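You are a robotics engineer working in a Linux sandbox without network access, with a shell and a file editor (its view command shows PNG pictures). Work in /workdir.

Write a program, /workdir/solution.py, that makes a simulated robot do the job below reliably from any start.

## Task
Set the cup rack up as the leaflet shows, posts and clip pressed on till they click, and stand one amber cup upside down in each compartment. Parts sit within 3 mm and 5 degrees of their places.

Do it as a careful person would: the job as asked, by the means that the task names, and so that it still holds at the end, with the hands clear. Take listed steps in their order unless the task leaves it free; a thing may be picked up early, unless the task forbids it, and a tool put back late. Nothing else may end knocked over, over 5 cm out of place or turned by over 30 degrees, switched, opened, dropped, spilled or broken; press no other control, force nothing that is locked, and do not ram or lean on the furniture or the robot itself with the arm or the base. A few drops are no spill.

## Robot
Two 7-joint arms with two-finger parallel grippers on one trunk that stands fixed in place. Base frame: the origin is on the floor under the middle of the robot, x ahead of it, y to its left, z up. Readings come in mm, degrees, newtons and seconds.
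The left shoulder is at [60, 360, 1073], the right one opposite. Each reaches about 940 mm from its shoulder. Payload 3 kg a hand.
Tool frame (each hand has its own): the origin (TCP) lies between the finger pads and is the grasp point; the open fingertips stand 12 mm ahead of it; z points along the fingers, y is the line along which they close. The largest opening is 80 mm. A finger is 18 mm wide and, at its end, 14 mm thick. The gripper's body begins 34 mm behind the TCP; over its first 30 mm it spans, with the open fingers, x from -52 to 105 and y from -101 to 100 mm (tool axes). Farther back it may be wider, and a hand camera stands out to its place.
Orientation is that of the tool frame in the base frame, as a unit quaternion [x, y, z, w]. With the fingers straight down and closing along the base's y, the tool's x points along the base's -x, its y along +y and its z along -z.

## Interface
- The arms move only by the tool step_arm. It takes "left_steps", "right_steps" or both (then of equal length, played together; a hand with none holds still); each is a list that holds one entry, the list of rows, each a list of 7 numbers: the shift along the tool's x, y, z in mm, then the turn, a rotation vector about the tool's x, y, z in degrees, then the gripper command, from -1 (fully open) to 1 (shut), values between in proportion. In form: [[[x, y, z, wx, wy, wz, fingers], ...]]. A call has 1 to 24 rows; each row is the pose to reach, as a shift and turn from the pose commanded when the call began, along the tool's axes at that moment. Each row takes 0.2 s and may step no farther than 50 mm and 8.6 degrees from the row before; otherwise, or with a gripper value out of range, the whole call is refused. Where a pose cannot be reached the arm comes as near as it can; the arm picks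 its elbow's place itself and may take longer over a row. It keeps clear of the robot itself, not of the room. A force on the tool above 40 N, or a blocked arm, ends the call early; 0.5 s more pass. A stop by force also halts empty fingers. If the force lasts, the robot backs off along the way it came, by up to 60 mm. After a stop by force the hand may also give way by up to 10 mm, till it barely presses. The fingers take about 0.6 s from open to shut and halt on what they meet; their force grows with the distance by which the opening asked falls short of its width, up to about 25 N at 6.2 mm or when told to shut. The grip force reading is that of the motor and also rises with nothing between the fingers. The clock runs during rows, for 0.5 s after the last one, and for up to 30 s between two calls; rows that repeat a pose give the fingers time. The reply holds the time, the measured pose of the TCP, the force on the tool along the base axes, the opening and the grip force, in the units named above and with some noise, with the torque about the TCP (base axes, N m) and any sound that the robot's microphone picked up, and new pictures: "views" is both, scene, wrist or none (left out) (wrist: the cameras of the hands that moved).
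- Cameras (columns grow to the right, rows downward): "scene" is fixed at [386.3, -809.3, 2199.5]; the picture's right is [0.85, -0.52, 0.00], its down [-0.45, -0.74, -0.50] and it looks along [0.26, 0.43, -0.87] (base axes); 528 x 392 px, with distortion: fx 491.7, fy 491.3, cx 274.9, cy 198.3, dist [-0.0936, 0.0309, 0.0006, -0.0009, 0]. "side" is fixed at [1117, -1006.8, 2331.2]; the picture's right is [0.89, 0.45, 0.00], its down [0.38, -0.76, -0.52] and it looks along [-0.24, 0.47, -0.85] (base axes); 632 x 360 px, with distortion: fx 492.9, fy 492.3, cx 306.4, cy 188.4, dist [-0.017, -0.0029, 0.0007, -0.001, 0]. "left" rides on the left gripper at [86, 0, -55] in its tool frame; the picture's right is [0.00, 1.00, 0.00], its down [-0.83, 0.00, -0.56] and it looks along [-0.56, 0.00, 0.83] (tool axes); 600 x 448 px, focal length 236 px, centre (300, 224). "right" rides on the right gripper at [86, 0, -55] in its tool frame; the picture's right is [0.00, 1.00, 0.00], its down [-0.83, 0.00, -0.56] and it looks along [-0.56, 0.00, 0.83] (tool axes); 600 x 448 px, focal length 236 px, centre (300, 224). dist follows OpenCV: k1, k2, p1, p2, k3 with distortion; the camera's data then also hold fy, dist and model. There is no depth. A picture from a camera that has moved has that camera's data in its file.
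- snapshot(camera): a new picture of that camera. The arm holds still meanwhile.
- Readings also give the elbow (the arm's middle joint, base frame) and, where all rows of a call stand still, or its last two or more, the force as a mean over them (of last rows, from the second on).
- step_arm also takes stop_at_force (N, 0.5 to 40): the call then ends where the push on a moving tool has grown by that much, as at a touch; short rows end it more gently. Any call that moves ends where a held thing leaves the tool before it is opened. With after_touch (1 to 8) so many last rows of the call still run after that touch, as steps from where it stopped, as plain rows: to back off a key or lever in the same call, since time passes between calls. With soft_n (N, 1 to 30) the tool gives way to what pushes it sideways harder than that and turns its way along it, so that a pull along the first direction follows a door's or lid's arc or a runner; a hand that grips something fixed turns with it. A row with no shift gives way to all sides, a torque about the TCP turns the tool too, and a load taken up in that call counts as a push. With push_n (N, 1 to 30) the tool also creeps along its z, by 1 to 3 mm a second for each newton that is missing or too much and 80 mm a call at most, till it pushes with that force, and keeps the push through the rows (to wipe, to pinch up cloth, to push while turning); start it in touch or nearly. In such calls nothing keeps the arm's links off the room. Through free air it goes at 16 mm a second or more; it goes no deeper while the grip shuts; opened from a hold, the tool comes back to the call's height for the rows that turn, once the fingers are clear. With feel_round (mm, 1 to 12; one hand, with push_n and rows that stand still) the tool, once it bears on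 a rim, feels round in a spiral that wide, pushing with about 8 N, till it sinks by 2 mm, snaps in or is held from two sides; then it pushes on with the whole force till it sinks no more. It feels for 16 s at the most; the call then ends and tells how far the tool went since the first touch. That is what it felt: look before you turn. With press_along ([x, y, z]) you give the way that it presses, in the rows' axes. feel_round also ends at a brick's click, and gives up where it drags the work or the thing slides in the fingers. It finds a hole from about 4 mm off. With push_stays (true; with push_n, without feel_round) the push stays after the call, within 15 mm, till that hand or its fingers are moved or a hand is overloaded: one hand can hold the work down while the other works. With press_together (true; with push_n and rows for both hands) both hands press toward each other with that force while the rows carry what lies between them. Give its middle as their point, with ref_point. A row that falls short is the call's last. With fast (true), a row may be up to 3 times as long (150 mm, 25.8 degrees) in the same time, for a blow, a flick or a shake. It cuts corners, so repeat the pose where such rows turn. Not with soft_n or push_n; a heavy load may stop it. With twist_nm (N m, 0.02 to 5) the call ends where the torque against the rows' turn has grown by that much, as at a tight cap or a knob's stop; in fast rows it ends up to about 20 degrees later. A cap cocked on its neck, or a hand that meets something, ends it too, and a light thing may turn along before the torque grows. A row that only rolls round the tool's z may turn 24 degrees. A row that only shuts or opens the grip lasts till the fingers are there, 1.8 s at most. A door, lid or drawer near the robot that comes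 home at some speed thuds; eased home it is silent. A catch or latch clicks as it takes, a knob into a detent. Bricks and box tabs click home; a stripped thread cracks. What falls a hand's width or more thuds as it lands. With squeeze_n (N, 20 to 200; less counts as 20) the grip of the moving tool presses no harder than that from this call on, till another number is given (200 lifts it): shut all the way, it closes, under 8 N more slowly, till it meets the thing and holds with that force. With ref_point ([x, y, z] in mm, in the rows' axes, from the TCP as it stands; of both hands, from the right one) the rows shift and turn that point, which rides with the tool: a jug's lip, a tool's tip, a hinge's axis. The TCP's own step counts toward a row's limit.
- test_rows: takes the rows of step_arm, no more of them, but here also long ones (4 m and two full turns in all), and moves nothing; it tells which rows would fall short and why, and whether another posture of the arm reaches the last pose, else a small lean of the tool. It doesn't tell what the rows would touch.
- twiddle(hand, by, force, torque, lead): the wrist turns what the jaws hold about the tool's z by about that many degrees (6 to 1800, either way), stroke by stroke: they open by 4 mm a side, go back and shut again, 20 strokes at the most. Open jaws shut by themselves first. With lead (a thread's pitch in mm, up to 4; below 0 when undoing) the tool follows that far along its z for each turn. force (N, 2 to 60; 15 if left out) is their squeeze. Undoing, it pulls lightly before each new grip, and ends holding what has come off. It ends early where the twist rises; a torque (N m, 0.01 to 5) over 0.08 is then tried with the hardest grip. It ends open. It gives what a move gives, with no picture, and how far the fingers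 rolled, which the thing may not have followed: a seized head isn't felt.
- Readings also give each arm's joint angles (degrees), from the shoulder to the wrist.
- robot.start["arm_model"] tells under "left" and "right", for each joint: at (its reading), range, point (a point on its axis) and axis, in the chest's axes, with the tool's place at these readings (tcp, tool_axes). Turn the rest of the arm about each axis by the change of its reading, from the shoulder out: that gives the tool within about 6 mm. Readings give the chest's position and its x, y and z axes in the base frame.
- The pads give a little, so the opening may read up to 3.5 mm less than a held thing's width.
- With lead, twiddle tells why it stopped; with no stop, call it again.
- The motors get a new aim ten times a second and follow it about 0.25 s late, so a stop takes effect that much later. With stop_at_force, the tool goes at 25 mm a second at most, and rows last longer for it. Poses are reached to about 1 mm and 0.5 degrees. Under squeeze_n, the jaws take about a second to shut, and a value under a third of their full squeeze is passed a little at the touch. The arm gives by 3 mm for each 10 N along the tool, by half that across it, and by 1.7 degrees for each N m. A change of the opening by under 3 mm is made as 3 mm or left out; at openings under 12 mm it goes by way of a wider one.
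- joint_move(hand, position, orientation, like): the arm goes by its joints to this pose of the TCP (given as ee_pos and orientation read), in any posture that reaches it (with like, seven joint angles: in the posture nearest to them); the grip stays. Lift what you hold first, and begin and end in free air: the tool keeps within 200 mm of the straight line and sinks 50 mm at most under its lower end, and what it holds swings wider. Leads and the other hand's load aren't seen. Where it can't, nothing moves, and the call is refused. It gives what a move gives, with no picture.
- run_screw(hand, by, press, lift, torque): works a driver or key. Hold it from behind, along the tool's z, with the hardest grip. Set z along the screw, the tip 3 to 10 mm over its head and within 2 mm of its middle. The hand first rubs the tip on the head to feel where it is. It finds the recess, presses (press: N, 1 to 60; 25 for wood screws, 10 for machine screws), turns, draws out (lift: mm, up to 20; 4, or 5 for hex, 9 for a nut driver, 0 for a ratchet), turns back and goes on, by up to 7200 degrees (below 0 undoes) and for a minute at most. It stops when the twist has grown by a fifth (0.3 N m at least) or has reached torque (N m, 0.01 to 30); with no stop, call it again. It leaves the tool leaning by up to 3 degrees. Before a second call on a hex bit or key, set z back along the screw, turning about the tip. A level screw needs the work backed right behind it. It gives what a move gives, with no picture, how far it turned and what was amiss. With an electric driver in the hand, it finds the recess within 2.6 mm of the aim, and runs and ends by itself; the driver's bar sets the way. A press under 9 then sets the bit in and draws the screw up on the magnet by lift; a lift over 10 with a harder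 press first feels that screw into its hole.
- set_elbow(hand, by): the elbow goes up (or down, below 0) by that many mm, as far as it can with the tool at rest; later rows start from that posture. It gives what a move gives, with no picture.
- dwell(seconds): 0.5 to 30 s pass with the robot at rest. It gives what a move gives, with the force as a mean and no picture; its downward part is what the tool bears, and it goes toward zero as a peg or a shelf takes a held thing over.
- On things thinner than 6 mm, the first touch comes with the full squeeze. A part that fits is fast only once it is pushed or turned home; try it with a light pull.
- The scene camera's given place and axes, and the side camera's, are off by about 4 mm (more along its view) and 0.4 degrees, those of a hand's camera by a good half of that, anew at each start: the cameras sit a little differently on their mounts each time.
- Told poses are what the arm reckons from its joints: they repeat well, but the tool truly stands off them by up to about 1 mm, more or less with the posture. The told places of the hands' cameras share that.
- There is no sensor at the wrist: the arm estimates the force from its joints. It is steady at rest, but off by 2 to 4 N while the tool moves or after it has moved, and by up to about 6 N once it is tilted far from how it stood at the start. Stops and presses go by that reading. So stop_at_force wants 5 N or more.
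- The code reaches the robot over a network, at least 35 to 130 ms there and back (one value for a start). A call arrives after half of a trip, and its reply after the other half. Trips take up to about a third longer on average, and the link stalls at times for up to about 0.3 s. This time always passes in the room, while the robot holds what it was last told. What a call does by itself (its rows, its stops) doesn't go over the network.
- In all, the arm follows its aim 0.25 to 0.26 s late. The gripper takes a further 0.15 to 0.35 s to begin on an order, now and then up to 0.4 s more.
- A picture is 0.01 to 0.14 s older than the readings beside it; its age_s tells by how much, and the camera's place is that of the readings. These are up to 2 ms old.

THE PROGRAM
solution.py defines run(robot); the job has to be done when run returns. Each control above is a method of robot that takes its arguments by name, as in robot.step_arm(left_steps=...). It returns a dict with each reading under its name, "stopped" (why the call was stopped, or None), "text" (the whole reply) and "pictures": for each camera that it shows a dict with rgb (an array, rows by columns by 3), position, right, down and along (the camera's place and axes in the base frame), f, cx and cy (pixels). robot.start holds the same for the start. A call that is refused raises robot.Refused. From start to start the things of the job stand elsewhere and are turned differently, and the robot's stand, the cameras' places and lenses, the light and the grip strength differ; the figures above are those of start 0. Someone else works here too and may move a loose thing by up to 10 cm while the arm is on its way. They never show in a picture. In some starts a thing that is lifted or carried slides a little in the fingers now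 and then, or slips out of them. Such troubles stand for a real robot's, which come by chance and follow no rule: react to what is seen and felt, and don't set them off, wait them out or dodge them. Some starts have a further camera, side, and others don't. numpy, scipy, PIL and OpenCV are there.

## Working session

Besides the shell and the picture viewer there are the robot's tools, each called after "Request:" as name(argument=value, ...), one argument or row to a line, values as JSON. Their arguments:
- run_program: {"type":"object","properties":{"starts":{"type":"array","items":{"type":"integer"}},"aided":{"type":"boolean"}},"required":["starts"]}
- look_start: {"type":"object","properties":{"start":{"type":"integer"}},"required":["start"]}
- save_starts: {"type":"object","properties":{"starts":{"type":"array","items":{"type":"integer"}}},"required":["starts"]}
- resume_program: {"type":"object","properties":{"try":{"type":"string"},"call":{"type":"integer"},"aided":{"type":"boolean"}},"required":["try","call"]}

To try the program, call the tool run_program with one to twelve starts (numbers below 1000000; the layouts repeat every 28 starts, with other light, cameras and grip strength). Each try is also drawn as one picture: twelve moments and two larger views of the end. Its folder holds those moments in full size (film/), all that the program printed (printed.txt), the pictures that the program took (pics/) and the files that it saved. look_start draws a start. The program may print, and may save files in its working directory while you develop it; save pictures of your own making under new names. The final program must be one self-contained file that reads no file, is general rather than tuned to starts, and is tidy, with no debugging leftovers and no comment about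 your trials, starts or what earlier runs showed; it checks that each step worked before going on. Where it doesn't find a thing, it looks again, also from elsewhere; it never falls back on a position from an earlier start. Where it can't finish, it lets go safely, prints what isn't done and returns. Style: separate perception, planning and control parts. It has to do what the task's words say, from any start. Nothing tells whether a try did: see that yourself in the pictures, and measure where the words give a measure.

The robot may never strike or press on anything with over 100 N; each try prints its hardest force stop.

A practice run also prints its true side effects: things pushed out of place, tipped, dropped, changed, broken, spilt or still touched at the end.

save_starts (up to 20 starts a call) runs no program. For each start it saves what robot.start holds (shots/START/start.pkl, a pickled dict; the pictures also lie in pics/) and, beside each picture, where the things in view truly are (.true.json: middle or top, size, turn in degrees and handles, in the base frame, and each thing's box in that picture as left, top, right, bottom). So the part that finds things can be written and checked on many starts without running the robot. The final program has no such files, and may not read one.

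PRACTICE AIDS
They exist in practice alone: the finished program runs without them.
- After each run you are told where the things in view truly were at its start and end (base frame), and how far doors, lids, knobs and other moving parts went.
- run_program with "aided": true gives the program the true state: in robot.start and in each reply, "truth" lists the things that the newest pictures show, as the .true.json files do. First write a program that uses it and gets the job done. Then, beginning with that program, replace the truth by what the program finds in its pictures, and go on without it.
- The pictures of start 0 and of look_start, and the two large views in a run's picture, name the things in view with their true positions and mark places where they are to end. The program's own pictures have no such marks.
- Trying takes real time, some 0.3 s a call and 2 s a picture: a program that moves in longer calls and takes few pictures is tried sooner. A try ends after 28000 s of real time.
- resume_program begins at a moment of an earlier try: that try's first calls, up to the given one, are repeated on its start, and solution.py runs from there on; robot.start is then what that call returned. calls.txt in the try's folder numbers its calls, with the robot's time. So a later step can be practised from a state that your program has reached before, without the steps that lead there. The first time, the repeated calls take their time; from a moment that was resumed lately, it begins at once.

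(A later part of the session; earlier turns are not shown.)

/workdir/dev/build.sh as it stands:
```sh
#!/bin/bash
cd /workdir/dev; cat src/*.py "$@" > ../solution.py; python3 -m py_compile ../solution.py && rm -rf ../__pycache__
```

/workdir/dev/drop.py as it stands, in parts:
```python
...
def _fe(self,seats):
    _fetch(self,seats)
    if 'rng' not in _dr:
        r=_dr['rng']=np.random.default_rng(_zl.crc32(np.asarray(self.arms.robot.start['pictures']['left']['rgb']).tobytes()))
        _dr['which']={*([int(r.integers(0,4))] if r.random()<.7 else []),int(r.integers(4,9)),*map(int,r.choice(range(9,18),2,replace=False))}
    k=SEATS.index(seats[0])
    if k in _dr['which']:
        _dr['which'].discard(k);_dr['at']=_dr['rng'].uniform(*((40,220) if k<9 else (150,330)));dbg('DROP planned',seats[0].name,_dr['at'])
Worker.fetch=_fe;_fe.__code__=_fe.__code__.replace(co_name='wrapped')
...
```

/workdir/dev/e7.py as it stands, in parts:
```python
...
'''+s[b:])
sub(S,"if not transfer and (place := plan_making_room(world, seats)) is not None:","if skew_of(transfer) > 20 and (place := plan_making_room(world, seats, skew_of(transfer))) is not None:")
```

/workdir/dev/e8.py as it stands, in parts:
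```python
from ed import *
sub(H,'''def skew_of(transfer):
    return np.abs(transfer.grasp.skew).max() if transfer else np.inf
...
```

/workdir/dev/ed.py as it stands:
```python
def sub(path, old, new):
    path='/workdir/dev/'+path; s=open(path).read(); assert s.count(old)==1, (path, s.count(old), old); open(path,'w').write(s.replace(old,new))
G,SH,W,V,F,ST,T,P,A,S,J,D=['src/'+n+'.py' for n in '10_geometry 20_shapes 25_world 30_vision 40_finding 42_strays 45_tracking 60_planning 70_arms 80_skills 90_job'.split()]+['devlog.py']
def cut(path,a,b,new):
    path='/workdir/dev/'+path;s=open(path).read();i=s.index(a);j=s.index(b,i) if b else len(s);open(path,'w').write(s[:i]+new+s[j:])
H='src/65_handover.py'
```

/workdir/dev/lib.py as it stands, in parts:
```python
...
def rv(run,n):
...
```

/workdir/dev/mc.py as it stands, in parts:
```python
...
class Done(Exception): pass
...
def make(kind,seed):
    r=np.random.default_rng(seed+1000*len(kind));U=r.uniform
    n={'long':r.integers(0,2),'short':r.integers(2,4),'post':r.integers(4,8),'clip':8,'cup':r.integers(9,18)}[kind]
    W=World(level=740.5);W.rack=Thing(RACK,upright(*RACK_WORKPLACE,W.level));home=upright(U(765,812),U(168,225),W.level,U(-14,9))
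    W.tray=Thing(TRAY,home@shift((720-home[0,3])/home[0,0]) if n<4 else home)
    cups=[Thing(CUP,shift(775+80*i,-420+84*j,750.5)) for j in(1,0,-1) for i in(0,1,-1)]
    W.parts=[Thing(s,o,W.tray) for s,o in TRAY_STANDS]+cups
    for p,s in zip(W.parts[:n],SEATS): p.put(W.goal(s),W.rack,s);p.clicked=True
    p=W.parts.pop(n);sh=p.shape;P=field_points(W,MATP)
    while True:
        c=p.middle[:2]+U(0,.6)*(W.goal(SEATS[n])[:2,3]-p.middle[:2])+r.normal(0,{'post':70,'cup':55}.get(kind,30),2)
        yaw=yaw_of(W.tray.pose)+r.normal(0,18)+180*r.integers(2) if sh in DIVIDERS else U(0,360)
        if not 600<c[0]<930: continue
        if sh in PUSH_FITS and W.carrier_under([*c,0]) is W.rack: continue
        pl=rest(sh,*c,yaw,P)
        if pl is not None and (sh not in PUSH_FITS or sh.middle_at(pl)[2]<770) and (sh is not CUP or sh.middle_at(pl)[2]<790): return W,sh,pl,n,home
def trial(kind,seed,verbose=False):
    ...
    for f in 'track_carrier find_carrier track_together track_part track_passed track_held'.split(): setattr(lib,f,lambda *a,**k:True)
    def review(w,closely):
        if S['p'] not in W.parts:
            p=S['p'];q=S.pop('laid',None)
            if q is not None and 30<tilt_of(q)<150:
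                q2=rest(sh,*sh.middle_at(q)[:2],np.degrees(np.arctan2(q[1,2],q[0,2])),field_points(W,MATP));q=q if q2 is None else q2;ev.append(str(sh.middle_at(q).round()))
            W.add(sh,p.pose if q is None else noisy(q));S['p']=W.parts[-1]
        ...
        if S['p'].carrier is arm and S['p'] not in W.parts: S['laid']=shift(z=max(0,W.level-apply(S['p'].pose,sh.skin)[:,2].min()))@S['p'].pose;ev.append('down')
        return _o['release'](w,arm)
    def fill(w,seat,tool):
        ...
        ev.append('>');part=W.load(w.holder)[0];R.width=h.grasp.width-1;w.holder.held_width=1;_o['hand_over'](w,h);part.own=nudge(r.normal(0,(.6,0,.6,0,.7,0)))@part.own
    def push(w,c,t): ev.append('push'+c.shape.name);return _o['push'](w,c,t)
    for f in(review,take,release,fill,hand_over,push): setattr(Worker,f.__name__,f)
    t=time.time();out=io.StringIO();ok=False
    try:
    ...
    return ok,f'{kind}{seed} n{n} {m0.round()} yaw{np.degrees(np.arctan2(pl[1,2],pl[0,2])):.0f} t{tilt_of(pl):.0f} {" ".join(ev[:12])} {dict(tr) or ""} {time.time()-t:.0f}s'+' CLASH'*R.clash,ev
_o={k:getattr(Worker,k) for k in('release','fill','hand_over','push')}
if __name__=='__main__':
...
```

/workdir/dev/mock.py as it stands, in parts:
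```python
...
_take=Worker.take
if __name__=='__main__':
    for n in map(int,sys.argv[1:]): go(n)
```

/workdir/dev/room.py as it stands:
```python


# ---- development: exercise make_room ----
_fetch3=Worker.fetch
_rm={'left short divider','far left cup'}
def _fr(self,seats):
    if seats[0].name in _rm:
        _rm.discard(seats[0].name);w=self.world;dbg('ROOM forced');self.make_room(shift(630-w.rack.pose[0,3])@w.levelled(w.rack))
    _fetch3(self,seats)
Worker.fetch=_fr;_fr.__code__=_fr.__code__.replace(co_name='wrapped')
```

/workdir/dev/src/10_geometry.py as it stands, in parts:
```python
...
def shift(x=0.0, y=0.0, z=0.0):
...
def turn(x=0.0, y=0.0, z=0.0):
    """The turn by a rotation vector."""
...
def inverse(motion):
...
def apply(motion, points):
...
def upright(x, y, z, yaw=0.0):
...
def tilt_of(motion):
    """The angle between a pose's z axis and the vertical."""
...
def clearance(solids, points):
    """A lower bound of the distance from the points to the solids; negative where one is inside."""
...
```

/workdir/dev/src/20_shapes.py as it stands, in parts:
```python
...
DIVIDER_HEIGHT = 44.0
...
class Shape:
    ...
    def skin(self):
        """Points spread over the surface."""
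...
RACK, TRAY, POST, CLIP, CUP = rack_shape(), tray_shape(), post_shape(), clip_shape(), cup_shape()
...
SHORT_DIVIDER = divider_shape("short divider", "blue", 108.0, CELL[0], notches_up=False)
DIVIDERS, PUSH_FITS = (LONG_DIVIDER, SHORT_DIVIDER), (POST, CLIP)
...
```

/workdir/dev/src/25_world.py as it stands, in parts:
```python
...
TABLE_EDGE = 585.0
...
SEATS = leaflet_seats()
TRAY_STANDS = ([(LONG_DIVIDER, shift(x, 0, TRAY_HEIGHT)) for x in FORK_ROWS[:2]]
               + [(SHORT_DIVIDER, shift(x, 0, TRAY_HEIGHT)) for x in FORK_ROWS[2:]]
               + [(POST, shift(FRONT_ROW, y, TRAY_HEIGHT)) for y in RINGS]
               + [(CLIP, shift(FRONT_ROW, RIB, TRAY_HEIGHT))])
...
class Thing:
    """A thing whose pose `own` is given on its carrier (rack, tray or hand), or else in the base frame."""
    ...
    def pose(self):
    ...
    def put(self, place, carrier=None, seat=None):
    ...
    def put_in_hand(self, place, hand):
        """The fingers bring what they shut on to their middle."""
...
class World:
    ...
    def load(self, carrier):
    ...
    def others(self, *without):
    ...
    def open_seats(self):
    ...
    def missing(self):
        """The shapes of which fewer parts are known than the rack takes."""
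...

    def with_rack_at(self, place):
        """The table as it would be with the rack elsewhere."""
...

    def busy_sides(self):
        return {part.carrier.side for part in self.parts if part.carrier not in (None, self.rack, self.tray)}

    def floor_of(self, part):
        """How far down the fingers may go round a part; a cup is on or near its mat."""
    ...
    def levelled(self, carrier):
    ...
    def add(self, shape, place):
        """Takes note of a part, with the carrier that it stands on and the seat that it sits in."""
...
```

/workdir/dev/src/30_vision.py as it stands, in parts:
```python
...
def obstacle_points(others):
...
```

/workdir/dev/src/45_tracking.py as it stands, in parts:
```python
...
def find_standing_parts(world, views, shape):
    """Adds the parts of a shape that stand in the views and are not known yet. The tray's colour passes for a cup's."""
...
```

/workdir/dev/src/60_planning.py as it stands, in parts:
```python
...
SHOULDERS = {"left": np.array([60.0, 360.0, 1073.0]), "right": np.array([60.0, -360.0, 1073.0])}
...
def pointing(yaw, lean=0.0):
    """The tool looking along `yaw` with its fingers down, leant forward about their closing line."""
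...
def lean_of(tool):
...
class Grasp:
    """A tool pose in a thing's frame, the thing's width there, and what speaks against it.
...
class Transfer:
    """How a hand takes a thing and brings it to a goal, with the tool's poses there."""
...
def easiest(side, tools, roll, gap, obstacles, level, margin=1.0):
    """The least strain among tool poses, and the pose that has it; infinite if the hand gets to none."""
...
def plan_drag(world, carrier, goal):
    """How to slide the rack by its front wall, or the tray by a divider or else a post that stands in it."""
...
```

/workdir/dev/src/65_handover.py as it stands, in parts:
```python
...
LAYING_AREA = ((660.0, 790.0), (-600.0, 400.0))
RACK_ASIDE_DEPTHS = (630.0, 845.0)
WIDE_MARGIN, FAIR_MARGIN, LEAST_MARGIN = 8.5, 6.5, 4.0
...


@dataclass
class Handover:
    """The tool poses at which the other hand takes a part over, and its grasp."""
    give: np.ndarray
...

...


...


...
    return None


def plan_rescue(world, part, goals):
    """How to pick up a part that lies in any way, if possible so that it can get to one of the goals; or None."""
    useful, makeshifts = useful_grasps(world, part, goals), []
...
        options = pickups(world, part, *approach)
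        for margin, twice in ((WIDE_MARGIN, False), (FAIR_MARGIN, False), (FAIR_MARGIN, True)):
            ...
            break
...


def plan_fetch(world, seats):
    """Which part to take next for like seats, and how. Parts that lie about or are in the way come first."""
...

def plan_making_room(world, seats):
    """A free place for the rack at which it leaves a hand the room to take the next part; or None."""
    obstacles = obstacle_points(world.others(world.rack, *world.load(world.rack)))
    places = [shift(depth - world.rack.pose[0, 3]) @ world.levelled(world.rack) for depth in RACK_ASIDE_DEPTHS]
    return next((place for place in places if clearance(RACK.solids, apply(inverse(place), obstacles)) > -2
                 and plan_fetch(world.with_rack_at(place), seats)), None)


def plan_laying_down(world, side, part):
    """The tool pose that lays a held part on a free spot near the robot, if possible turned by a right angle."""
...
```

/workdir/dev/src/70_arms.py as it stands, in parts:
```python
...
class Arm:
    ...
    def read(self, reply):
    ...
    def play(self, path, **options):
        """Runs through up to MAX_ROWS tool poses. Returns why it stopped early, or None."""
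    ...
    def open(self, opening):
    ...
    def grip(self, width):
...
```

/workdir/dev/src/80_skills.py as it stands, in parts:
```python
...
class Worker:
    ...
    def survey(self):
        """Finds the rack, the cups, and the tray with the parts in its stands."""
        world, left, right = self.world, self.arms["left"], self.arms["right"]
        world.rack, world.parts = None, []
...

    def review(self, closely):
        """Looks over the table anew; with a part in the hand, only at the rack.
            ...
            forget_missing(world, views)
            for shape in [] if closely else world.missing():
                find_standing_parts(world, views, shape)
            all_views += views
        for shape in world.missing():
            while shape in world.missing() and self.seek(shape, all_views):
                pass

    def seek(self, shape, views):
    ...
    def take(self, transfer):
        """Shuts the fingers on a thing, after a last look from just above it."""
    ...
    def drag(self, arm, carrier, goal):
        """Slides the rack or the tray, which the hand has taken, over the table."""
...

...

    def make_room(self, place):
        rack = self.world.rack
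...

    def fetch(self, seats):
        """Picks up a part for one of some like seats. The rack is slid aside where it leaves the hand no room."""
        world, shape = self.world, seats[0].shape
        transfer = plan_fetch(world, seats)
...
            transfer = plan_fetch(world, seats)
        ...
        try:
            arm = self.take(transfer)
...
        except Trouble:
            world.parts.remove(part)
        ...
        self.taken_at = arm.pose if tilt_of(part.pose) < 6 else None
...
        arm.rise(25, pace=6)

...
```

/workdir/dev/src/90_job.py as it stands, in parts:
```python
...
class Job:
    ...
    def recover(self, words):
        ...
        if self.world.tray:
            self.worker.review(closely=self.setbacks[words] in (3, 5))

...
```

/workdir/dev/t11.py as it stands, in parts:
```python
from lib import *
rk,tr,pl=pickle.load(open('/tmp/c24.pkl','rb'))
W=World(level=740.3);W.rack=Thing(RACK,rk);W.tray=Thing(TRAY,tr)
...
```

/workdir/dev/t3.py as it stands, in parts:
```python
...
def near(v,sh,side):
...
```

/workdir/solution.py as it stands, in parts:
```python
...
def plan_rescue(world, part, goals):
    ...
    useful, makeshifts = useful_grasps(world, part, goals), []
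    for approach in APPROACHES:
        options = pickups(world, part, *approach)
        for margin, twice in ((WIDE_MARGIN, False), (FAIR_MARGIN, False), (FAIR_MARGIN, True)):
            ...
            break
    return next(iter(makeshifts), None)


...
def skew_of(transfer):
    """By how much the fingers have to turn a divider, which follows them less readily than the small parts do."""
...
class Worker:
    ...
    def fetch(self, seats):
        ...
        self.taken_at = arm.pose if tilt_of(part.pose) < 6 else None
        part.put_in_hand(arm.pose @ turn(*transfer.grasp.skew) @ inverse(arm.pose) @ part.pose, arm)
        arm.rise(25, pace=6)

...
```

```bash
cd /workdir/dev; cat > e11.py <<'E'
from ed import *
s=open(H).read();a=s.index("# The slack and the skew");b=s.index("\n\n@dataclass")
s=s[:a]+'''# The slack and the skew with which the fingers may come, the plainest first. A divider is too long to be swept round.
APPROACHES = [(15, (0, 0, 0)), (7, (0, 0, 0)), (9, (8, 0, 0)), (9, (-8, 0, 0)), (13, (0, 0, 14)), (13, (0, 0, -14))]
SWEEPING_APPROACHES = [(21, (0, 0, 28)), (21, (0, 0, -28)), (32, (0, 0, 45)), (32, (0, 0, -45))]
'''+s[b:]
a=s.index("def skew_of");b=s.index("def plan_laying_down")
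s=s[:a]+'''def plan_making_room(world, seats):
    """A free place for the rack at which it leaves a hand the room to take the next part; or None."""
    obstacles = obstacle_points(world.others(world.rack, *world.load(world.rack)))
    places = [shift(depth - world.rack.pose[0, 3]) @ world.levelled(world.rack) for depth in RACK_ASIDE_DEPTHS]
    return next((place for place in places if clearance(RACK.solids, apply(inverse(place), obstacles)) > -2
                 and plan_fetch(world.with_rack_at(place), seats)), None)


'''+s[b:]
open(H,'w').write(s)
sub(H,"    for approach in APPROACHES:\n","    for approach in APPROACHES + ([] if part.shape in DIVIDERS else SWEEPING_APPROACHES):\n")
sub(H,"def plan_rescue(",'''def lies_aslant(part):
    return part.shape in DIVIDERS and 12 < abs(tilt_of(part.pose) - 90) < 50


def stood_up(divider, height):
    """The pose in which a divider that lies aslant stands on its lower edge, with its middle at a height."""
    x, y, _ = divider.pose[:3, 1]
    middle = upright(*divider.middle[:2], height, np.degrees(np.arctan2(-x, y)))
    return middle @ turn(y=180 * (tilt_of(divider.pose) > 90)) @ shift(z=-DIVIDER_HEIGHT / 2)


def plan_standing_up(world, divider):
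    """How the fingers, their tips down beside its lower edge, take a divider that lies aslant; or None."""
    floor, obstacles = world.floor_of(divider), obstacle_points(world.others())
    width = DIVIDER_HEIGHT * np.sin(np.radians(tilt_of(divider.pose))) + 1
    yaw = np.degrees(np.arctan2(divider.pose[1, 1], divider.pose[0, 1]))
    offsets = sorted(np.linspace(-1, 1, 13) * (divider.shape.skin[:, 1].max() - 14), key=abs)
    for slack, offset, lean, side in product((14, 8), offsets, (0, 12, 24), SHOULDERS):
        spot = divider.middle + offset * divider.pose[:3, 1]
        tools = [shift(*spot[:2], floor + 1.5 + 0.1 * lean) @ pointing(yaw + spin, lean) @ shift(z=-12)
                 for spin in (0, 180)]
        tool = easiest(side, tools, 0.0, width + slack, obstacles, floor, 0.6)[1]
        if tool is not None and spot[2] < floor + 17:
            return Transfer(side, divider, Grasp(inverse(divider.pose) @ tool, width, slack=slack), tool, tool, 0.0)
    return None


def plan_rescue(''')
sub(H,"    return next(iter(makeshifts), None)\n","    return lies_aslant(part) and plan_standing_up(world, part) or next(iter(makeshifts), None)\n")
sub(S,"if skew_of(transfer) > 20 and (place := plan_making_room(world, seats, skew_of(transfer))) is not None:","if not transfer and (place := plan_making_room(world, seats)) is not None:")
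sub(S,"            arm = self.take(transfer)\n        except Trouble:","            arm = self.take(transfer)\n            place = arm.pose @ turn(*transfer.grasp.skew) @ inverse(arm.pose) @ part.pose\n            if lies_aslant(part) and arm.gap > DIVIDER_HEIGHT / 2:\n                place = self.lift_aslant(arm, part, inverse(arm.pose) @ place)\n        except Trouble:")
sub(S,"        part.put_in_hand(arm.pose @ turn(*transfer.grasp.skew) @ inverse(arm.pose) @ part.pose, arm)\n","        part.put_in_hand(place, arm)\n")
sub(S,"if not transfer and (place := plan_making_room(world, seats)) is not None:\n            self.make_room(place)","if not transfer and (aside := plan_making_room(world, seats)) is not None:\n            self.make_room(aside)")
sub(S,"    def make_room(self, place):",'''    def lift_aslant(self, arm, divider, own):
        """Lifts a divider that lies aslant by its edges. It may stand up between the fingers; returns its pose."""
        width, arm.held_width = arm.gap, None
        for _ in range(2):
            arm.play([shift(z=height) @ arm.pose for height in (3, 7, 11, 15, 20)])
        standing = arm.gap < DIVIDER_HEIGHT / 2
        arm.grip(divider.shape.width if standing else width)
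        return stood_up(divider, arm.pose[2, 3] - 17) if standing else arm.pose @ own

    def make_room(self, place):''')
E
python3 e11.py; awk 'length>120{print FILENAME": "FNR}' src/*.py; cat > t20.py <<'E'
import re,glob
for f in sorted(glob.glob('../runs/02[0-4]*/log.txt')+glob.glob('../runs/019*/log.txt')):
    L=open(f).read().split('\n');ctx='';o=[]
    for l in L:
        m=re.match(r'#\d+ look . (\S+)',l)
        if m: ctx=m.group(1)
        m=re.match(r'\s+(ok|NO) (\w+) divider \[(.*?)\].* s (\S+) (\d+) c (\S+) (\S+)',l)
        if m and 'overviews' in ctx and m.group(1)=='ok' and float(m.group(4))<.36: o.append(m.group(2)[0]+m.group(3).split()[0][:3]+':'+m.group(4))
    if o: print(f.split('/')[2],*o[:14])
E
python3 t20.py; cat > t21.py <<'E'
from lib import *
def worldof(run,n):
    while True:
        try: v=rv(run,n);break
        except FileNotFoundError: n+=1
    W=World(level=v.d['level']);T=v.things;W.rack=Thing(RACK,T[0][1]);W.tray=Thing(TRAY,T[1][1])
    for (sh,pl),(c,s) in list(zip(T,v.d['tags']))[2:]:
        p=Thing(sh,pl);p.put(pl,{'rack':W.rack,'tray':W.tray}.get(c),next((x for x in SEATS if x.name==s),None));W.parts.append(p)
    return W
if __name__=='__main__':
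    Ws=[worldof(r,n) for r,n in(((24,13),202),((24,13),241),((24,13),289),((24,7),66))]
    rk,tr,pl=pickle.load(open('/tmp/c24.pkl','rb'));W=World(level=740.3);W.rack=Thing(RACK,rk);W.tray=Thing(TRAY,tr)
    W.parts=[Thing(s.shape,s.place,W.rack,s) for s in SEATS[:3]]+[Thing(s,o,W.tray) for s,o in TRAY_STANDS[4:]];W.add(SHORT_DIVIDER,pl)
    for W in Ws+[W]:
        W=W.with_rack_at(upright(695,-122,W.level));t=plan_fetch(W,W.open_seats()[:1])
        print(t and (t.side,t.thing.middle,round(tilt_of(t.thing.pose)),t.take[:3,3],round(lean_of(t.take)),round(t.grasp.width),t.grasp.slack,t.grasp.skew))
E
OMP_NUM_THREADS=1 python3 t21.py
```

```text
019_start86 s781:0.21 s827:0.22 l683:0.26
019_start87 l734:0.33
020_start97 s899:0.31
020_start99 l673:0.3
022_start24 s774:0.33
024_start13 s851:0.27 s899:0.24 s851:0.23 s899:0.25 s852:0.26 s899:0.24 s852:0.27 s899:0.28 s851:0.24 s899:0.26 s851:0.27 s899:0.27 s780:0.29 s825:0.21
024_start3 l728:0.22 l727:0.32 l677:0.29 l730:0.34 l672:0.34 s770:0.22 s816:0.28 l725:0.34 s775:0.25
024_start7 l677:0.26 l722:0.22 l678:0.28 l718:0.2 l679:0.35 s827:0.35 l679:0.33 l690:0.33 s776:0.26 s822:0.27 l697:0.26 s773:0.27 s821:0.3 s832:0.35
('left', array([703.02, 161.54, 759.83]), 67, array([701.97, 123.55, 762.01]), 0, 41, 14, (0, 0, 0))
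('left', array([700.54, 157.91, 760.67]), 66, array([678.65,  65.47, 762.01]), 0, 41, 14, (0, 0, 0))
('left', array([700.06, 154.01, 759.88]), 66, array([691.51, 116.99, 762.01]), 0, 41, 14, (0, 0, 0))
('left', array([677.69, 227.62, 770.91]), 0, array([683.9 , 267.14, 788.91]), 12, 4, 15.0, (0, 0, 0))
('left', array([784.62, 121.18, 758.73]), 115, array([784.62, 121.18, 761.8 ]), 0, 41, 14, (0, 0, 0))
```

```bash
cd /workdir/dev; sed -n '384,490p' ../runs/024_start13/log.txt | grep "long div" | cut -c1-140; cat > e12.py <<'E'
from ed import *
s=open(S).read();a=s.index("    def review(self");b=s.index("        world, left, right = self.world",a)
open(S,'w').write(s[:a]+'''    def review(self, otherwise):
        """Looks over the table anew; with a part in the hand, only at the rack.

        A missing part may be found standing from afar. A divider, which can lie along its stand, counts as found
        only after both hands have looked at it from near. With `otherwise`, it is the other way round.
        """
'''+s[b:])
sub(S,"            for shape in [] if closely else world.missing():\n                find_standing_parts(world, views, shape)\n","            for shape in world.missing():\n                if (shape in DIVIDERS) == otherwise:\n                    find_standing_parts(world, views, shape)\n")
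sub(J,"review(closely=","review(otherwise=")
sub('mc.py',"def review(w,closely)","def review(w,otherwise)")
sub('mc.py',"    def push(w,c,t):","    def lift_aslant(w,arm,d,own):\n        if abs(own[1,2])<.97: R.gap[arm.side]=3.5;ev.append('up')\n        return _o['lift_aslant'](w,arm,d,own)\n    def push(w,c,t):")
sub('mc.py',"hand_over,push): setattr","hand_over,push,lift_aslant): setattr")
sub('mc.py',"'hand_over','push')","'hand_over','push','lift_aslant')")
sub('mc.py',"r.normal(0,18)+","r.normal(0,18 if seed<100 else 3)+")
sub('mc.py',"U(0,.6)*","U(0,.6 if seed<100 else .15)*")
E
python3 e12.py; export OMP_NUM_THREADS=1; (timeout 570 python3 mc.py short 70 140 > /tmp/m1.txt 2>&1) & timeout 570 python3 mc.py long 70 140 > /tmp/m2.txt 2>&1; wait; cut -c1-200 /tmp/m1.txt /tmp/m2.txt
```

```text
    NO long divider [680.3 189.  748.6] -1.4 d [-2.1 -0.4 -0.   0.  -0.   0.3] s 0.36 149 c 0.25 0.65
    NO long divider [726.5 188.8 748.7] -2.4 d [-3.9  0.9  0.1 -0.  -0.  -0.7] s 0.1 424 c 0.56 0.78
    ok long divider [679.4 187.3 748. ] -1.6 d [-3.2 -1.3 -0.1  0.  -0.   0.1] s 0.19 548 c 0.73 1.0
    NO long divider [723.5 186.4 748. ] -1.9 d [-7.1 -0.8 -0.1 -0.  -0.  -0.1] s 0.04 684 c 0.88 1.0
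    NO long divider [682.2 189.  748.4] -1.5 d [ 1.7  0.9 -0.  -0.   0.  -0.2] s 0.14 341 c 0.21 1.0
TROUBLE the long divider is not where it was
    ok long divider [682.7 190.6 748.6] -1.7 d [-1.   1.3  0.  -0.  -0.  -0.3] s 0.24 422 c 0.61 1.0
    NO long divider [722.5 185.5 748.4] -2.1 d [-9.  -2.8 -0.3  0.  -0.  -0.6] s 0.15 407 c 0.79 0.97
    ok long divider [678.8 192.  748.3] -1.8 d [-3.   2.3 -0.6  0.  -0.   0.1] s 0.17 589 c 0.74 1.0
    NO long divider [682.4 195.6 747.5] -1.6 d [ 2.7  2.7  0.2 -0.   0.   0.2] s 0.17 268 c 0.22 1.0
TROUBLE the long divider is not where it was
FAIL short124 n3 [853. 158. 752.] yaw-174 t90 dragtray pushrack {'no short divider is in sight': 6} 18s
FAIL short128 n3 [854. 208. 753.] yaw-9 t117 dragtray pushrack {'no short divider is in sight': 6} 16s
FAIL short137 n3 [850. 139. 754.] yaw180 t60 dragtray pushrack {'no short divider is in sight': 6} 16s
== short 67 of 70 put down 0 183 s
FAIL long122 n0 [745. 168. 785.] yaw-171 t54 dragtray pushrack {'no long divider is in sight ': 6} 24s
== long 69 of 70 put down 0 146 s
```

```bash
cd /workdir/dev; cat > e13.py <<'E'
from ed import *
s=open(W).read();a=s.index("    def with_rack_at");b=s.index("    def busy_sides")
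open(W,'w').write(s[:a]+'''    def imagined(self, carrier, place):
        """The table as it would be with the rack or the tray elsewhere."""
        swap = {carrier: Thing(carrier.shape, place)}
        return replace(self, rack=swap.get(self.rack, self.rack), tray=swap.get(self.tray, self.tray),
                       parts=[replace(part, carrier=swap.get(part.carrier, part.carrier)) for part in self.parts])

'''+s[b:])
s=open(H).read();a=s.index("def plan_making_room");b=s.index("def plan_laying_down")
open(H,'w').write(s[:a]+'''def plan_making_room(world, seats):
    """The rack or the tray, and a free place for it, so that a hand gets at the next part; or None."""
    for carrier, depth in ((world.tray, NEAR_DEPTH + 20), (world.rack, NEAR_DEPTH), (world.rack, FAR_DEPTH)):
        place = shift(depth - carrier.pose[0, 3]) @ world.levelled(carrier)
        obstacles = apply(inverse(place), obstacle_points(world.others(carrier, *world.load(carrier))))
        if clearance(carrier.shape.solids, obstacles) > -2 and plan_fetch(world.imagined(carrier, place), seats):
            return carrier, place
    return None


'''+s[b:])
sub(H,"RACK_ASIDE_DEPTHS = (630.0, 845.0)","NEAR_DEPTH, FAR_DEPTH = TABLE_EDGE + 45, TABLE_EDGE + 260")
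s=open(S).read();a=s.index("    def make_room");b=s.index("    def fetch")
open(S,'w').write(s[:a]+'''    def make_room(self, carrier, place):
        if place[0, 3] > carrier.pose[0, 3]:
            self.push(carrier, place[:3, 3])
        elif transfer := plan_drag(self.world, carrier, place):
            self.drag(self.take(transfer), carrier, place)

'''+s[b:])
sub(S,"if not transfer and (aside := plan_making_room(world, seats)) is not None:\n            self.make_room(aside)","if not transfer and (aside := plan_making_room(world, seats)):\n            self.make_room(*aside)")
sub(S,"The rack is slid aside where it leaves the hand no room.","If need be, the rack or the tray is slid for that.")
sub('t21.py',"W.with_rack_at(","W.imagined(W.rack,")
sub('room.py',"self.make_room(shift(630-w.rack.pose[0,3])@w.levelled(w.rack))","c,x=(w.rack,630) if 'cup' in seats[0].name else (w.tray,650);self.make_room(c,shift(x-c.pose[0,3])@w.levelled(c))")
E
python3 e13.py; awk 'length>120{print FILENAME": "FNR}' src/*.py; export OMP_NUM_THREADS=1; (timeout 570 python3 mc.py short 100 150 > /tmp/m1.txt 2>&1; timeout 300 python3 mc.py clip 20 32 >> /tmp/m1.txt 2>&1) & timeout 570 python3 mc.py post,cup 0 30 > /tmp/m2.txt 2>&1; wait; cut -c1-200 /tmp/m1.txt /tmp/m2.txt
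```

```text
FAIL short148 n2 [855. 157. 753.] yaw-11 t105 dragtray pushrack {'no short divider is in sight': 6} 24s
== short 49 of 50 put down 0 122 s
FAIL clip27 n8 [683.  38. 756.] yaw-58 t109 pushrack {'no clip is in sight and with': 6} 19s
FAIL clip30 n8 [654.  87. 755.] yaw103 t95 pushrack {'no clip is in sight and with': 6} 30s
== clip 10 of 12 put down 5 170 s
FAIL post16 n4 [880.  22. 751.] yaw33 t90 pushrack {'no post is in sight and with': 6} 25s
== post 29 of 30 put down 0 86 s
== cup 30 of 30 put down 1 263 s
```

```bash
cd /workdir/dev; OMP_NUM_THREADS=1 python3 mock.py 0 | cut -c1-150; sed -e "s/^        _dr\['which'\]=.*/        _dr['which']={int(r.integers(0,2)),int(r.integers(2,4))}/" -e "s/(40,220)/(20,130)/" drop.py > drop2.py; ./build.sh devlog.py drop2.py room.py
```

```text
The rack is set up and filled.
0 t 508 201 100 spare 16.2  cpu 7 R1 L-1 R12 L1 L9 L7 L8 R2 L5 L0 L3 L1 R2 R1 R1 R1 R1 R1 R4 R4 R4
```

Request:
run_program(
  starts=[2,4,7,8,10,13],
  aided=true,
)

```text
start 2: the program ran to its end; ended at 1115 s after 516 calls; force stops 0; side effects: none; picture: runs/028_start2/film.png
truly, at the start (base frame, mm): cup rack middle [766.0, -137.0, 771.0], turned -87.0 degrees; long divider middle [743.0, 197.0, 770.0], turned -88.0 degrees; long divider middle [791.0, 199.0, 770.0], turned -88.0 degrees; short divider middle [839.0, 200.0, 770.0], turned -88.0 degrees; short divider middle [887.0, 202.0, 770.0], turned -88.0 degrees; amber cup middle [855.0, -336.0, 796.0], turned -90.0 degrees; amber cup middle [855.0, -420.0, 796.0], turned -90.0 degrees; amber cup middle [855.0, -504.0, 796.0], turned -90.0 degrees; amber cup middle [775.0, -336.0, 796.0], turned -90.0 degrees; amber cup middle [775.0, -420.0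, 796.0], turned -90.0 degrees; amber cup middle [775.0, -504.0, 796.0], turned -90.0 degrees; amber cup middle [695.0, -336.0, 796.0], turned -90.0 degrees; amber cup middle [695.0, -420.0, 796.0], turned -90.0 degrees; amber cup middle [695.0, -504.0, 796.0], turned -90.0 degrees; stacking post middle [678.0, 307.0, 778.0], turned -88.0 degrees; stacking post middle [680.0, 257.0, 778.0], turned -88.0 degrees
truly, at the end (base frame, mm): cup rack middle [766.0, -123.0, 771.0], turned -91.0 degrees; long divider middle [729.0, -122.0, 768.0], turned -91.0 degrees; long divider middle [802.0, -123.0, 768.0], turned -91.0 degrees; short divider middle [765.0, -166.0, 768.0], turned 179.0 degrees; short divider middle [766.0, -80.0, 768.0], turned 179.0 degrees; amber cup middle [693.0, -35.0, 792.0], turned -60.0 degrees; amber cup middle [693.0, -122.0, 792.0], turned -46.0 degrees; amber cup middle [691.0, -209.0, 792.0], turned -61.0 degrees; amber cup middle [839.0, -124.0, 792.0], turned -91.0 degrees; amber cup middle [839.0, -210.0, 792.0], turned -31.0 degrees; amber cup middle [765.0, -209.0, 792.0], turned -90.0 degrees; amber cup middle [840.0, -37.0, 792.0], turned -109.0 degrees; amber cup middle [767.0, -36.0, 792.0], turned -31.0 degrees; amber cup middle [766.0, -121.0, 792.0], turned -46.0 degrees; stacking post middle [659.0, -247.0, 821.0], turned -135.0 degrees; stacking post middle [662.0, 3.0, 821.0], turned -90.0 degrees
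far long divider: the load slipped in the left hand
left short divider: the load slipped in the left hand
left short divider: the fingers shut to 19 mm instead of 39 mm
left short divider: the load slipped in the left hand
The rack is set up and filled.
calls 516 wall 1288

start 4: the program ran to its end; ended at 1106 s after 519 calls; force stops 0; side effects: none; picture: runs/028_start4/film.png
truly, at the start (base frame, mm): cup rack middle [783.0, -132.0, 771.0], turned -86.0 degrees; long divider middle [736.0, 225.0, 770.0], turned -98.0 degrees; long divider middle [784.0, 219.0, 770.0], turned -98.0 degrees; short divider middle [831.0, 212.0, 770.0], turned -98.0 degrees; short divider middle [879.0, 205.0, 770.0], turned -98.0 degrees; amber cup middle [855.0, -336.0, 796.0], turned -90.0 degrees; amber cup middle [855.0, -420.0, 796.0], turned -90.0 degrees; amber cup middle [855.0, -504.0, 796.0], turned -90.0 degrees; amber cup middle [775.0, -336.0, 796.0], turned -90.0 degrees; amber cup middle [775.0, -420.0, 796.0], turned -90.0 degrees; amber cup middle [775.0, -504.0, 796.0], turned -90.0 degrees; amber cup middle [695.0, -336.0, 796.0], turned -90.0 degrees; amber cup middle [695.0, -420.0, 796.0], turned -90.0 degrees; amber cup middle [695.0, -504.0, 796.0], turned -90.0 degrees; stacking post middle [691.0, 345.0, 778.0], turned -98.0 degrees; stacking post middle [684.0, 295.0, 778.0], turned -98.0 degrees
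truly, at the end (base frame, mm): cup rack middle [754.0, -89.0, 771.0], turned -90.0 degrees; long divider middle [717.0, -89.0, 768.0], turned -90.0 degrees; long divider middle [790.0, -89.0, 768.0], turned -90.0 degrees; short divider middle [754.0, -132.0, 768.0], turned 180.0 degrees; short divider middle [754.0, -46.0, 768.0], turned 0.0 degrees; amber cup middle [680.0, -2.0, 792.0], turned -60.0 degrees; amber cup middle [681.0, -87.0, 792.0], turned -45.0 degrees; amber cup middle [681.0, -175.0, 792.0], turned -61.0 degrees; amber cup middle [828.0, -89.0, 792.0], turned -91.0 degrees; amber cup middle [826.0, -175.0, 792.0], turned -31.0 degrees; amber cup middle [754.0, -174.0, 792.0], turned -105.0 degrees; amber cup middle [827.0, -2.0, 792.0], turned -91.0 degrees; amber cup middle [755.0, -2.0, 792.0], turned -45.0 degrees; amber cup middle [754.0, -89.0, 792.0], turned -45.0 degrees; stacking post middle [648.0, -213.0, 821.0], turned -119.0 degrees; stacking post middle [650.0, 37.0, 821.0], turned -167.0 degrees
drawing the rack near: the rack is not where it was
near long divider: the load slipped in the left hand
left short divider: the load slipped in the left hand
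near right post: the load slipped in the left hand
The rack is set up and filled.
calls 519 wall 1251

start 7: the program ran to its end; ended at 1103 s after 413 calls; force stops 0; side effects: none; picture: runs/028_start7/film.png
truly, at the start (base frame, mm): cup rack middle [771.0, -128.0, 771.0], turned -93.0 degrees; long divider middle [737.0, 218.0, 770.0], turned -99.0 degrees; long divider middle [785.0, 210.0, 770.0], turned -99.0 degrees; short divider middle [832.0, 203.0, 770.0], turned -99.0 degrees; short divider middle [880.0, 195.0, 770.0], turned -99.0 degrees; amber cup middle [855.0, -336.0, 796.0], turned -90.0 degrees; amber cup middle [855.0, -420.0, 796.0], turned -90.0 degrees; amber cup middle [855.0, -504.0, 796.0], turned -90.0 degrees; amber cup middle [775.0, -336.0, 796.0], turned -90.0 degrees; amber cup middle [775.0, -420.0, 796.0], turned -90.0 degrees; amber cup middle [775.0, -504.0, 796.0], turned -90.0 degrees; amber cup middle [695.0, -336.0, 796.0], turned -90.0 degrees; amber cup middle [695.0, -420.0, 796.0], turned -90.0 degrees; amber cup middle [695.0, -504.0, 796.0], turned -90.0 degrees; stacking post middle [694.0, 338.0, 778.0], turned -99.0 degrees; stacking post middle [686.0, 289.0, 778.0], turned -99.0 degrees
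truly, at the end (base frame, mm): cup rack middle [768.0, -123.0, 771.0], turned -90.0 degrees; long divider middle [689.0, -57.0, 788.0], turned -83.0 degrees; long divider middle [734.0, -64.0, 784.0], turned -83.0 degrees; short divider middle [833.0, 204.0, 770.0], turned -98.0 degrees; short divider middle [880.0, 197.0, 770.0], turned -98.0 degrees; amber cup middle [855.0, -336.0, 796.0], turned -90.0 degrees; amber cup middle [855.0, -420.0, 796.0], turned -90.0 degrees; amber cup middle [855.0, -504.0, 796.0], turned -90.0 degrees; amber cup middle [775.0, -336.0, 796.0], turned -90.0 degrees; amber cup middle [775.0, -420.0, 796.0], turned -90.0 degrees; amber cup middle [775.0, -504.0, 796.0], turned -90.0 degrees; amber cup middle [695.0, -336.0, 796.0], turned -90.0 degrees; amber cup middle [695.0, -420.0, 796.0], turned -90.0 degrees; amber cup middle [695.0, -504.0, 796.0], turned -90.0 degrees; stacking post middle [693.0, 338.0, 778.0], turned -99.0 degrees; stacking post middle [685.0, 289.0, 778.0], turned -99.0 degrees
far long divider: the load slipped in the left hand
far long divider: the fingers shut to 48 mm instead of 44 mm
far long divider: the fingers shut to 47 mm instead of 44 mm
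far long divider: the fingers shut to 0 mm instead of 4 mm
far long divider: the fingers shut to 48 mm instead of 44 mm
far long divider: the fingers shut to 47 mm instead of 44 mm
near long divider: the fingers shut to 47 mm instead of 44 mm
near long divider: the fingers shut to 47 mm instead of 44 mm
near long divider: the fingers met something on their way to the other hand
looking again: the rack is not in sight
near long divider: the fingers met something on their way to the other hand
looking again: the rack is not in sight
looking again: the rack is not in sight
near long divider: the fingers met something on their way to the other hand
looking again: the rack is not in sight
looking again: the rack is not in sight
near long divider: the fingers met something on their way to the other hand
looking again: the rack is not in sight
looking again: the rack is not in sight
sliding the tray back: the tray is not where it was
Not done: far long divider; near long divider; right short divider; left short divider; far right post; far left post; near left post; near right post; clip; far left cup; far middle cup; far right cup; middle left cup; middle middle cup; middle right cup; near left cup; near middle cup; near right cup
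calls 413 wall 1287

start 8: the program ran to its end; ended at 590 s after 289 calls; force stops 0; side effects: none; picture: runs/028_start8/film.png
truly, at the start (base frame, mm): cup rack middle [801.0, -123.0, 771.0], turned -86.0 degrees; long divider middle [743.0, 185.0, 770.0], turned -92.0 degrees; long divider middle [791.0, 184.0, 770.0], turned -92.0 degrees; short divider middle [839.0, 182.0, 770.0], turned -92.0 degrees; short divider middle [887.0, 180.0, 770.0], turned -92.0 degrees; amber cup middle [855.0, -336.0, 796.0], turned -90.0 degrees; amber cup middle [855.0, -420.0, 796.0], turned -90.0 degrees; amber cup middle [855.0, -504.0, 796.0], turned -90.0 degrees; amber cup middle [775.0, -336.0, 796.0], turned -90.0 degrees; amber cup middle [775.0, -420.0, 796.0], turned -90.0 degrees; amber cup middle [775.0, -504.0, 796.0], turned -90.0 degrees; amber cup middle [695.0, -336.0, 796.0], turned -90.0 degrees; amber cup middle [695.0, -420.0, 796.0], turned -90.0 degrees; amber cup middle [695.0, -504.0, 796.0], turned -90.0 degrees; stacking post middle [685.0, 299.0, 778.0], turned -92.0 degrees; stacking post middle [683.0, 249.0, 778.0], turned -92.0 degrees
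truly, at the end (base frame, mm): cup rack middle [800.0, -121.0, 771.0], turned -89.0 degrees; long divider middle [764.0, -123.0, 768.0], turned -89.0 degrees; long divider middle [782.0, 391.0, 762.0], turned -8.0 degrees; short divider middle [838.0, 184.0, 770.0], turned -91.0 degrees; short divider middle [884.0, 181.0, 770.0], turned -91.0 degrees; amber cup middle [855.0, -336.0, 796.0], turned -90.0 degrees; amber cup middle [855.0, -420.0, 796.0], turned -90.0 degrees; amber cup middle [855.0, -504.0, 796.0], turned -90.0 degrees; amber cup middle [775.0, -336.0, 796.0], turned -90.0 degrees; amber cup middle [775.0, -420.0, 796.0], turned -90.0 degrees; amber cup middle [775.0, -504.0, 796.0], turned -90.0 degrees; amber cup middle [695.0, -336.0, 796.0], turned -90.0 degrees; amber cup middle [695.0, -420.0, 796.0], turned -90.0 degrees; amber cup middle [695.0, -504.0, 796.0], turned -90.0 degrees; stacking post middle [682.0, 299.0, 778.0], turned -91.0 degrees; stacking post middle [681.0, 248.0, 778.0], turned -91.0 degrees
near long divider: the load slipped in the left hand
near long divider: the fingers shut to 4 mm instead of 41 mm
near long divider: the long divider does not go in
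near long divider: the long divider does not go in
near long divider: the long divider does not go in
near long divider: the long divider does not go in
Not done: near long divider; right short divider; left short divider; far right post; far left post; near left post; near right post; clip; far left cup; far middle cup; far right cup; middle left cup; middle middle cup; middle right cup; near left cup; near middle cup; near right cup
calls 289 wall 818

start 10: the program ran to its end; ended at 1127 s after 426 calls; force stops 0; side effects: none; picture: runs/028_start10/film.png
truly, at the start (base frame, mm): cup rack middle [792.0, -129.0, 771.0], turned -98.0 degrees; long divider middle [732.0, 181.0, 770.0], turned -89.0 degrees; long divider middle [780.0, 181.0, 770.0], turned -89.0 degrees; short divider middle [828.0, 182.0, 770.0], turned -89.0 degrees; short divider middle [876.0, 183.0, 770.0], turned -89.0 degrees; amber cup middle [857.0, -341.0, 796.0], turned -91.0 degrees; amber cup middle [856.0, -425.0, 796.0], turned -91.0 degrees; amber cup middle [855.0, -509.0, 796.0], turned -91.0 degrees; amber cup middle [777.0, -339.0, 796.0], turned -91.0 degrees; amber cup middle [776.0, -423.0, 796.0], turned -91.0 degrees; amber cup middle [775.0, -507.0, 796.0], turned -91.0 degrees; amber cup middle [697.0, -338.0, 796.0], turned -91.0 degrees; amber cup middle [696.0, -422.0, 796.0], turned -91.0 degrees; amber cup middle [695.0, -506.0, 796.0], turned -91.0 degrees; stacking post middle [669.0, 292.0, 778.0], turned -89.0 degrees; stacking post middle [670.0, 242.0, 778.0], turned -89.0 degrees
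truly, at the end (base frame, mm): cup rack middle [846.0, -142.0, 771.0], turned -90.0 degrees; long divider middle [681.0, -601.0, 762.0], turned -180.0 degrees; long divider middle [882.0, -142.0, 768.0], turned -90.0 degrees; short divider middle [852.0, 109.0, 770.0], turned -80.0 degrees; short divider middle [903.0, 98.0, 770.0], turned -76.0 degrees; amber cup middle [857.0, -341.0, 796.0], turned -91.0 degrees; amber cup middle [856.0, -425.0, 796.0], turned -91.0 degrees; amber cup middle [855.0, -509.0, 796.0], turned -91.0 degrees; amber cup middle [777.0, -339.0, 796.0], turned -91.0 degrees; amber cup middle [776.0, -423.0, 796.0], turned -91.0 degrees; amber cup middle [775.0, -507.0, 796.0], turned -91.0 degrees; amber cup middle [697.0, -338.0, 796.0], turned -91.0 degrees; amber cup middle [696.0, -422.0, 796.0], turned -91.0 degrees; amber cup middle [695.0, -506.0, 796.0], turned -91.0 degrees; stacking post middle [720.0, 521.0, 9.0], turned -58.0 degrees; stacking post middle [678.0, 237.0, 778.0], turned -80.0 degrees
drawing the rack near: the rack is not where it was
far long divider: the load slipped in the right hand
far long divider: the long divider is not seen in the hand
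looking again: the tray is not in sight
near long divider: no long divider is in sight and within reach
near long divider: no long divider is in sight and within reach
near long divider: no long divider is in sight and within reach
near long divider: no long divider is in sight and within reach
near long divider: no long divider is in sight and within reach
near long divider: no long divider is in sight and within reach
Not done: near long divider; right short divider; left short divider; far right post; far left post; near left post; near right post; clip; far left cup; far middle cup; far right cup; middle left cup; middle middle cup; middle right cup; near left cup; near middle cup; near right cup
calls 426 wall 1261

start 13: the program ran to its end; ended at 3057 s after 1295 calls; force stops 0; side effects: cup rack cup on the floor; picture: runs/028_start13/film.png
truly, at the start (base frame, mm): cup rack middle [789.0, -124.0, 771.0], turned -98.0 degrees; long divider middle [755.0, 187.0, 770.0], turned -92.0 degrees; long divider middle [803.0, 185.0, 770.0], turned -92.0 degrees; short divider middle [851.0, 184.0, 770.0], turned -92.0 degrees; short divider middle [899.0, 182.0, 770.0], turned -92.0 degrees; amber cup middle [855.0, -336.0, 796.0], turned -90.0 degrees; amber cup middle [855.0, -420.0, 796.0], turned -90.0 degrees; amber cup middle [855.0, -504.0, 796.0], turned -90.0 degrees; amber cup middle [775.0, -336.0, 796.0], turned -90.0 degrees; amber cup middle [775.0, -420.0, 796.0], turned -90.0 degrees; amber cup middle [775.0, -504.0, 796.0], turned -90.0 degrees; amber cup middle [695.0, -336.0, 796.0], turned -90.0 degrees; amber cup middle [695.0, -420.0, 796.0], turned -90.0 degrees; amber cup middle [695.0, -504.0, 796.0],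 turned -90.0 degrees; stacking post middle [697.0, 301.0, 778.0], turned -92.0 degrees; stacking post middle [695.0, 251.0, 778.0], turned -92.0 degrees
truly, at the end (base frame, mm): cup rack middle [787.0, -121.0, 771.0], turned -90.0 degrees; long divider middle [824.0, -120.0, 768.0], turned -90.0 degrees; long divider middle [751.0, -121.0, 768.0], turned -90.0 degrees; short divider middle [788.0, -164.0, 768.0], turned 0.0 degrees; short divider middle [787.0, -78.0, 768.0], turned 1.0 degrees; amber cup middle [855.0, -336.0, 796.0], turned -90.0 degrees; amber cup middle [855.0, -420.0, 796.0], turned -90.0 degrees; amber cup middle [855.0, -504.0, 796.0], turned -90.0 degrees; amber cup middle [783.0, 180.0, 774.0], turned -172.0 degrees; amber cup middle [775.0, -420.0, 796.0], turned -90.0 degrees; amber cup middle [775.0, -504.0, 796.0], turned -90.0 degrees; amber cup middle [492.0, 250.0, 26.0], turned -33.0 degrees; amber cup middle [695.0, -420.0, 796.0], turned -90.0 degrees; amber cup middle [695.0, -504.0, 796.0], turned -90.0 degrees; stacking post middle [683.0, -246.0, 821.0], turned -143.0 degrees; stacking post middle [681.0, 4.0, 821.0], turned -75.0 degrees
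ddle cup: the cup is not seen in the hand
far middle cup: the cup is not seen in the hand
far middle cup: the cup is not seen in the hand
far middle cup: the cup is not seen in the hand
far middle cup: the cup is not seen in the hand
far middle cup: the cup is not seen in the hand
far right cup: the cup is not seen in the hand
far right cup: the cup is not seen in the hand
far right cup: the cup is not seen in the hand
far right cup: the cup is not seen in the hand
far right cup: the load slipped in the left hand
far right cup: the right arm fell short
middle left cup: the cup is not seen in the hand
middle left cup: the cup is not seen in the hand
middle left cup: the cup is not seen in the hand
middle left cup: the cup is not seen in the hand
middle left cup: the cup is not seen in the hand
middle left cup: the cup is not seen in the hand
middle middle cup: the cup is not seen in the hand
middle middle cup: the cup is not seen in the hand
middle middle cup: the cup is not seen in the hand
middle middle cup: the cup is not seen in the hand
middle middle cup: the cup is not seen in the hand
middle middle cup: the cup is not seen in the hand
middle right cup: the cup is not seen in the hand
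middle right cup: the cup is not seen in the hand
middle right cup: the cup is not seen in the hand
middle right cup: the cup is not seen in the hand
middle right cup: the cup is not seen in the hand
middle right cup: the cup is not seen in the hand
near left cup: the cup is not seen in the hand
near left cup: the cup is not seen in the hand
near left cup: the cup is not seen in the hand
near left cup: the cup is not seen in the hand
near left cup: the cup is not seen in the hand
near left cup: the cup is not seen in the hand
near middle cup: the cup is not seen in the hand
near middle cup: the cup is not seen in the hand
near middle cup: the cup is not seen in the hand
near middle cup: the cup is not seen in the hand
near middle cup: the cup is not seen in the hand
near middle cup: the cup is not seen in the hand
near right cup: the cup is not seen in the hand
near right cup: the cup is not seen in the hand
near right cup: the cup is not seen in the hand
near right cup: the cup is not seen in the hand
near right cup: the cup is not seen in the hand
near right cup: the cup is not seen in the hand
Not done: far left cup; far middle cup; far right cup; middle left cup; middle middle cup; middle right cup; near left cup; near middle cup; near right cup
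calls 1295 wall 3576
```

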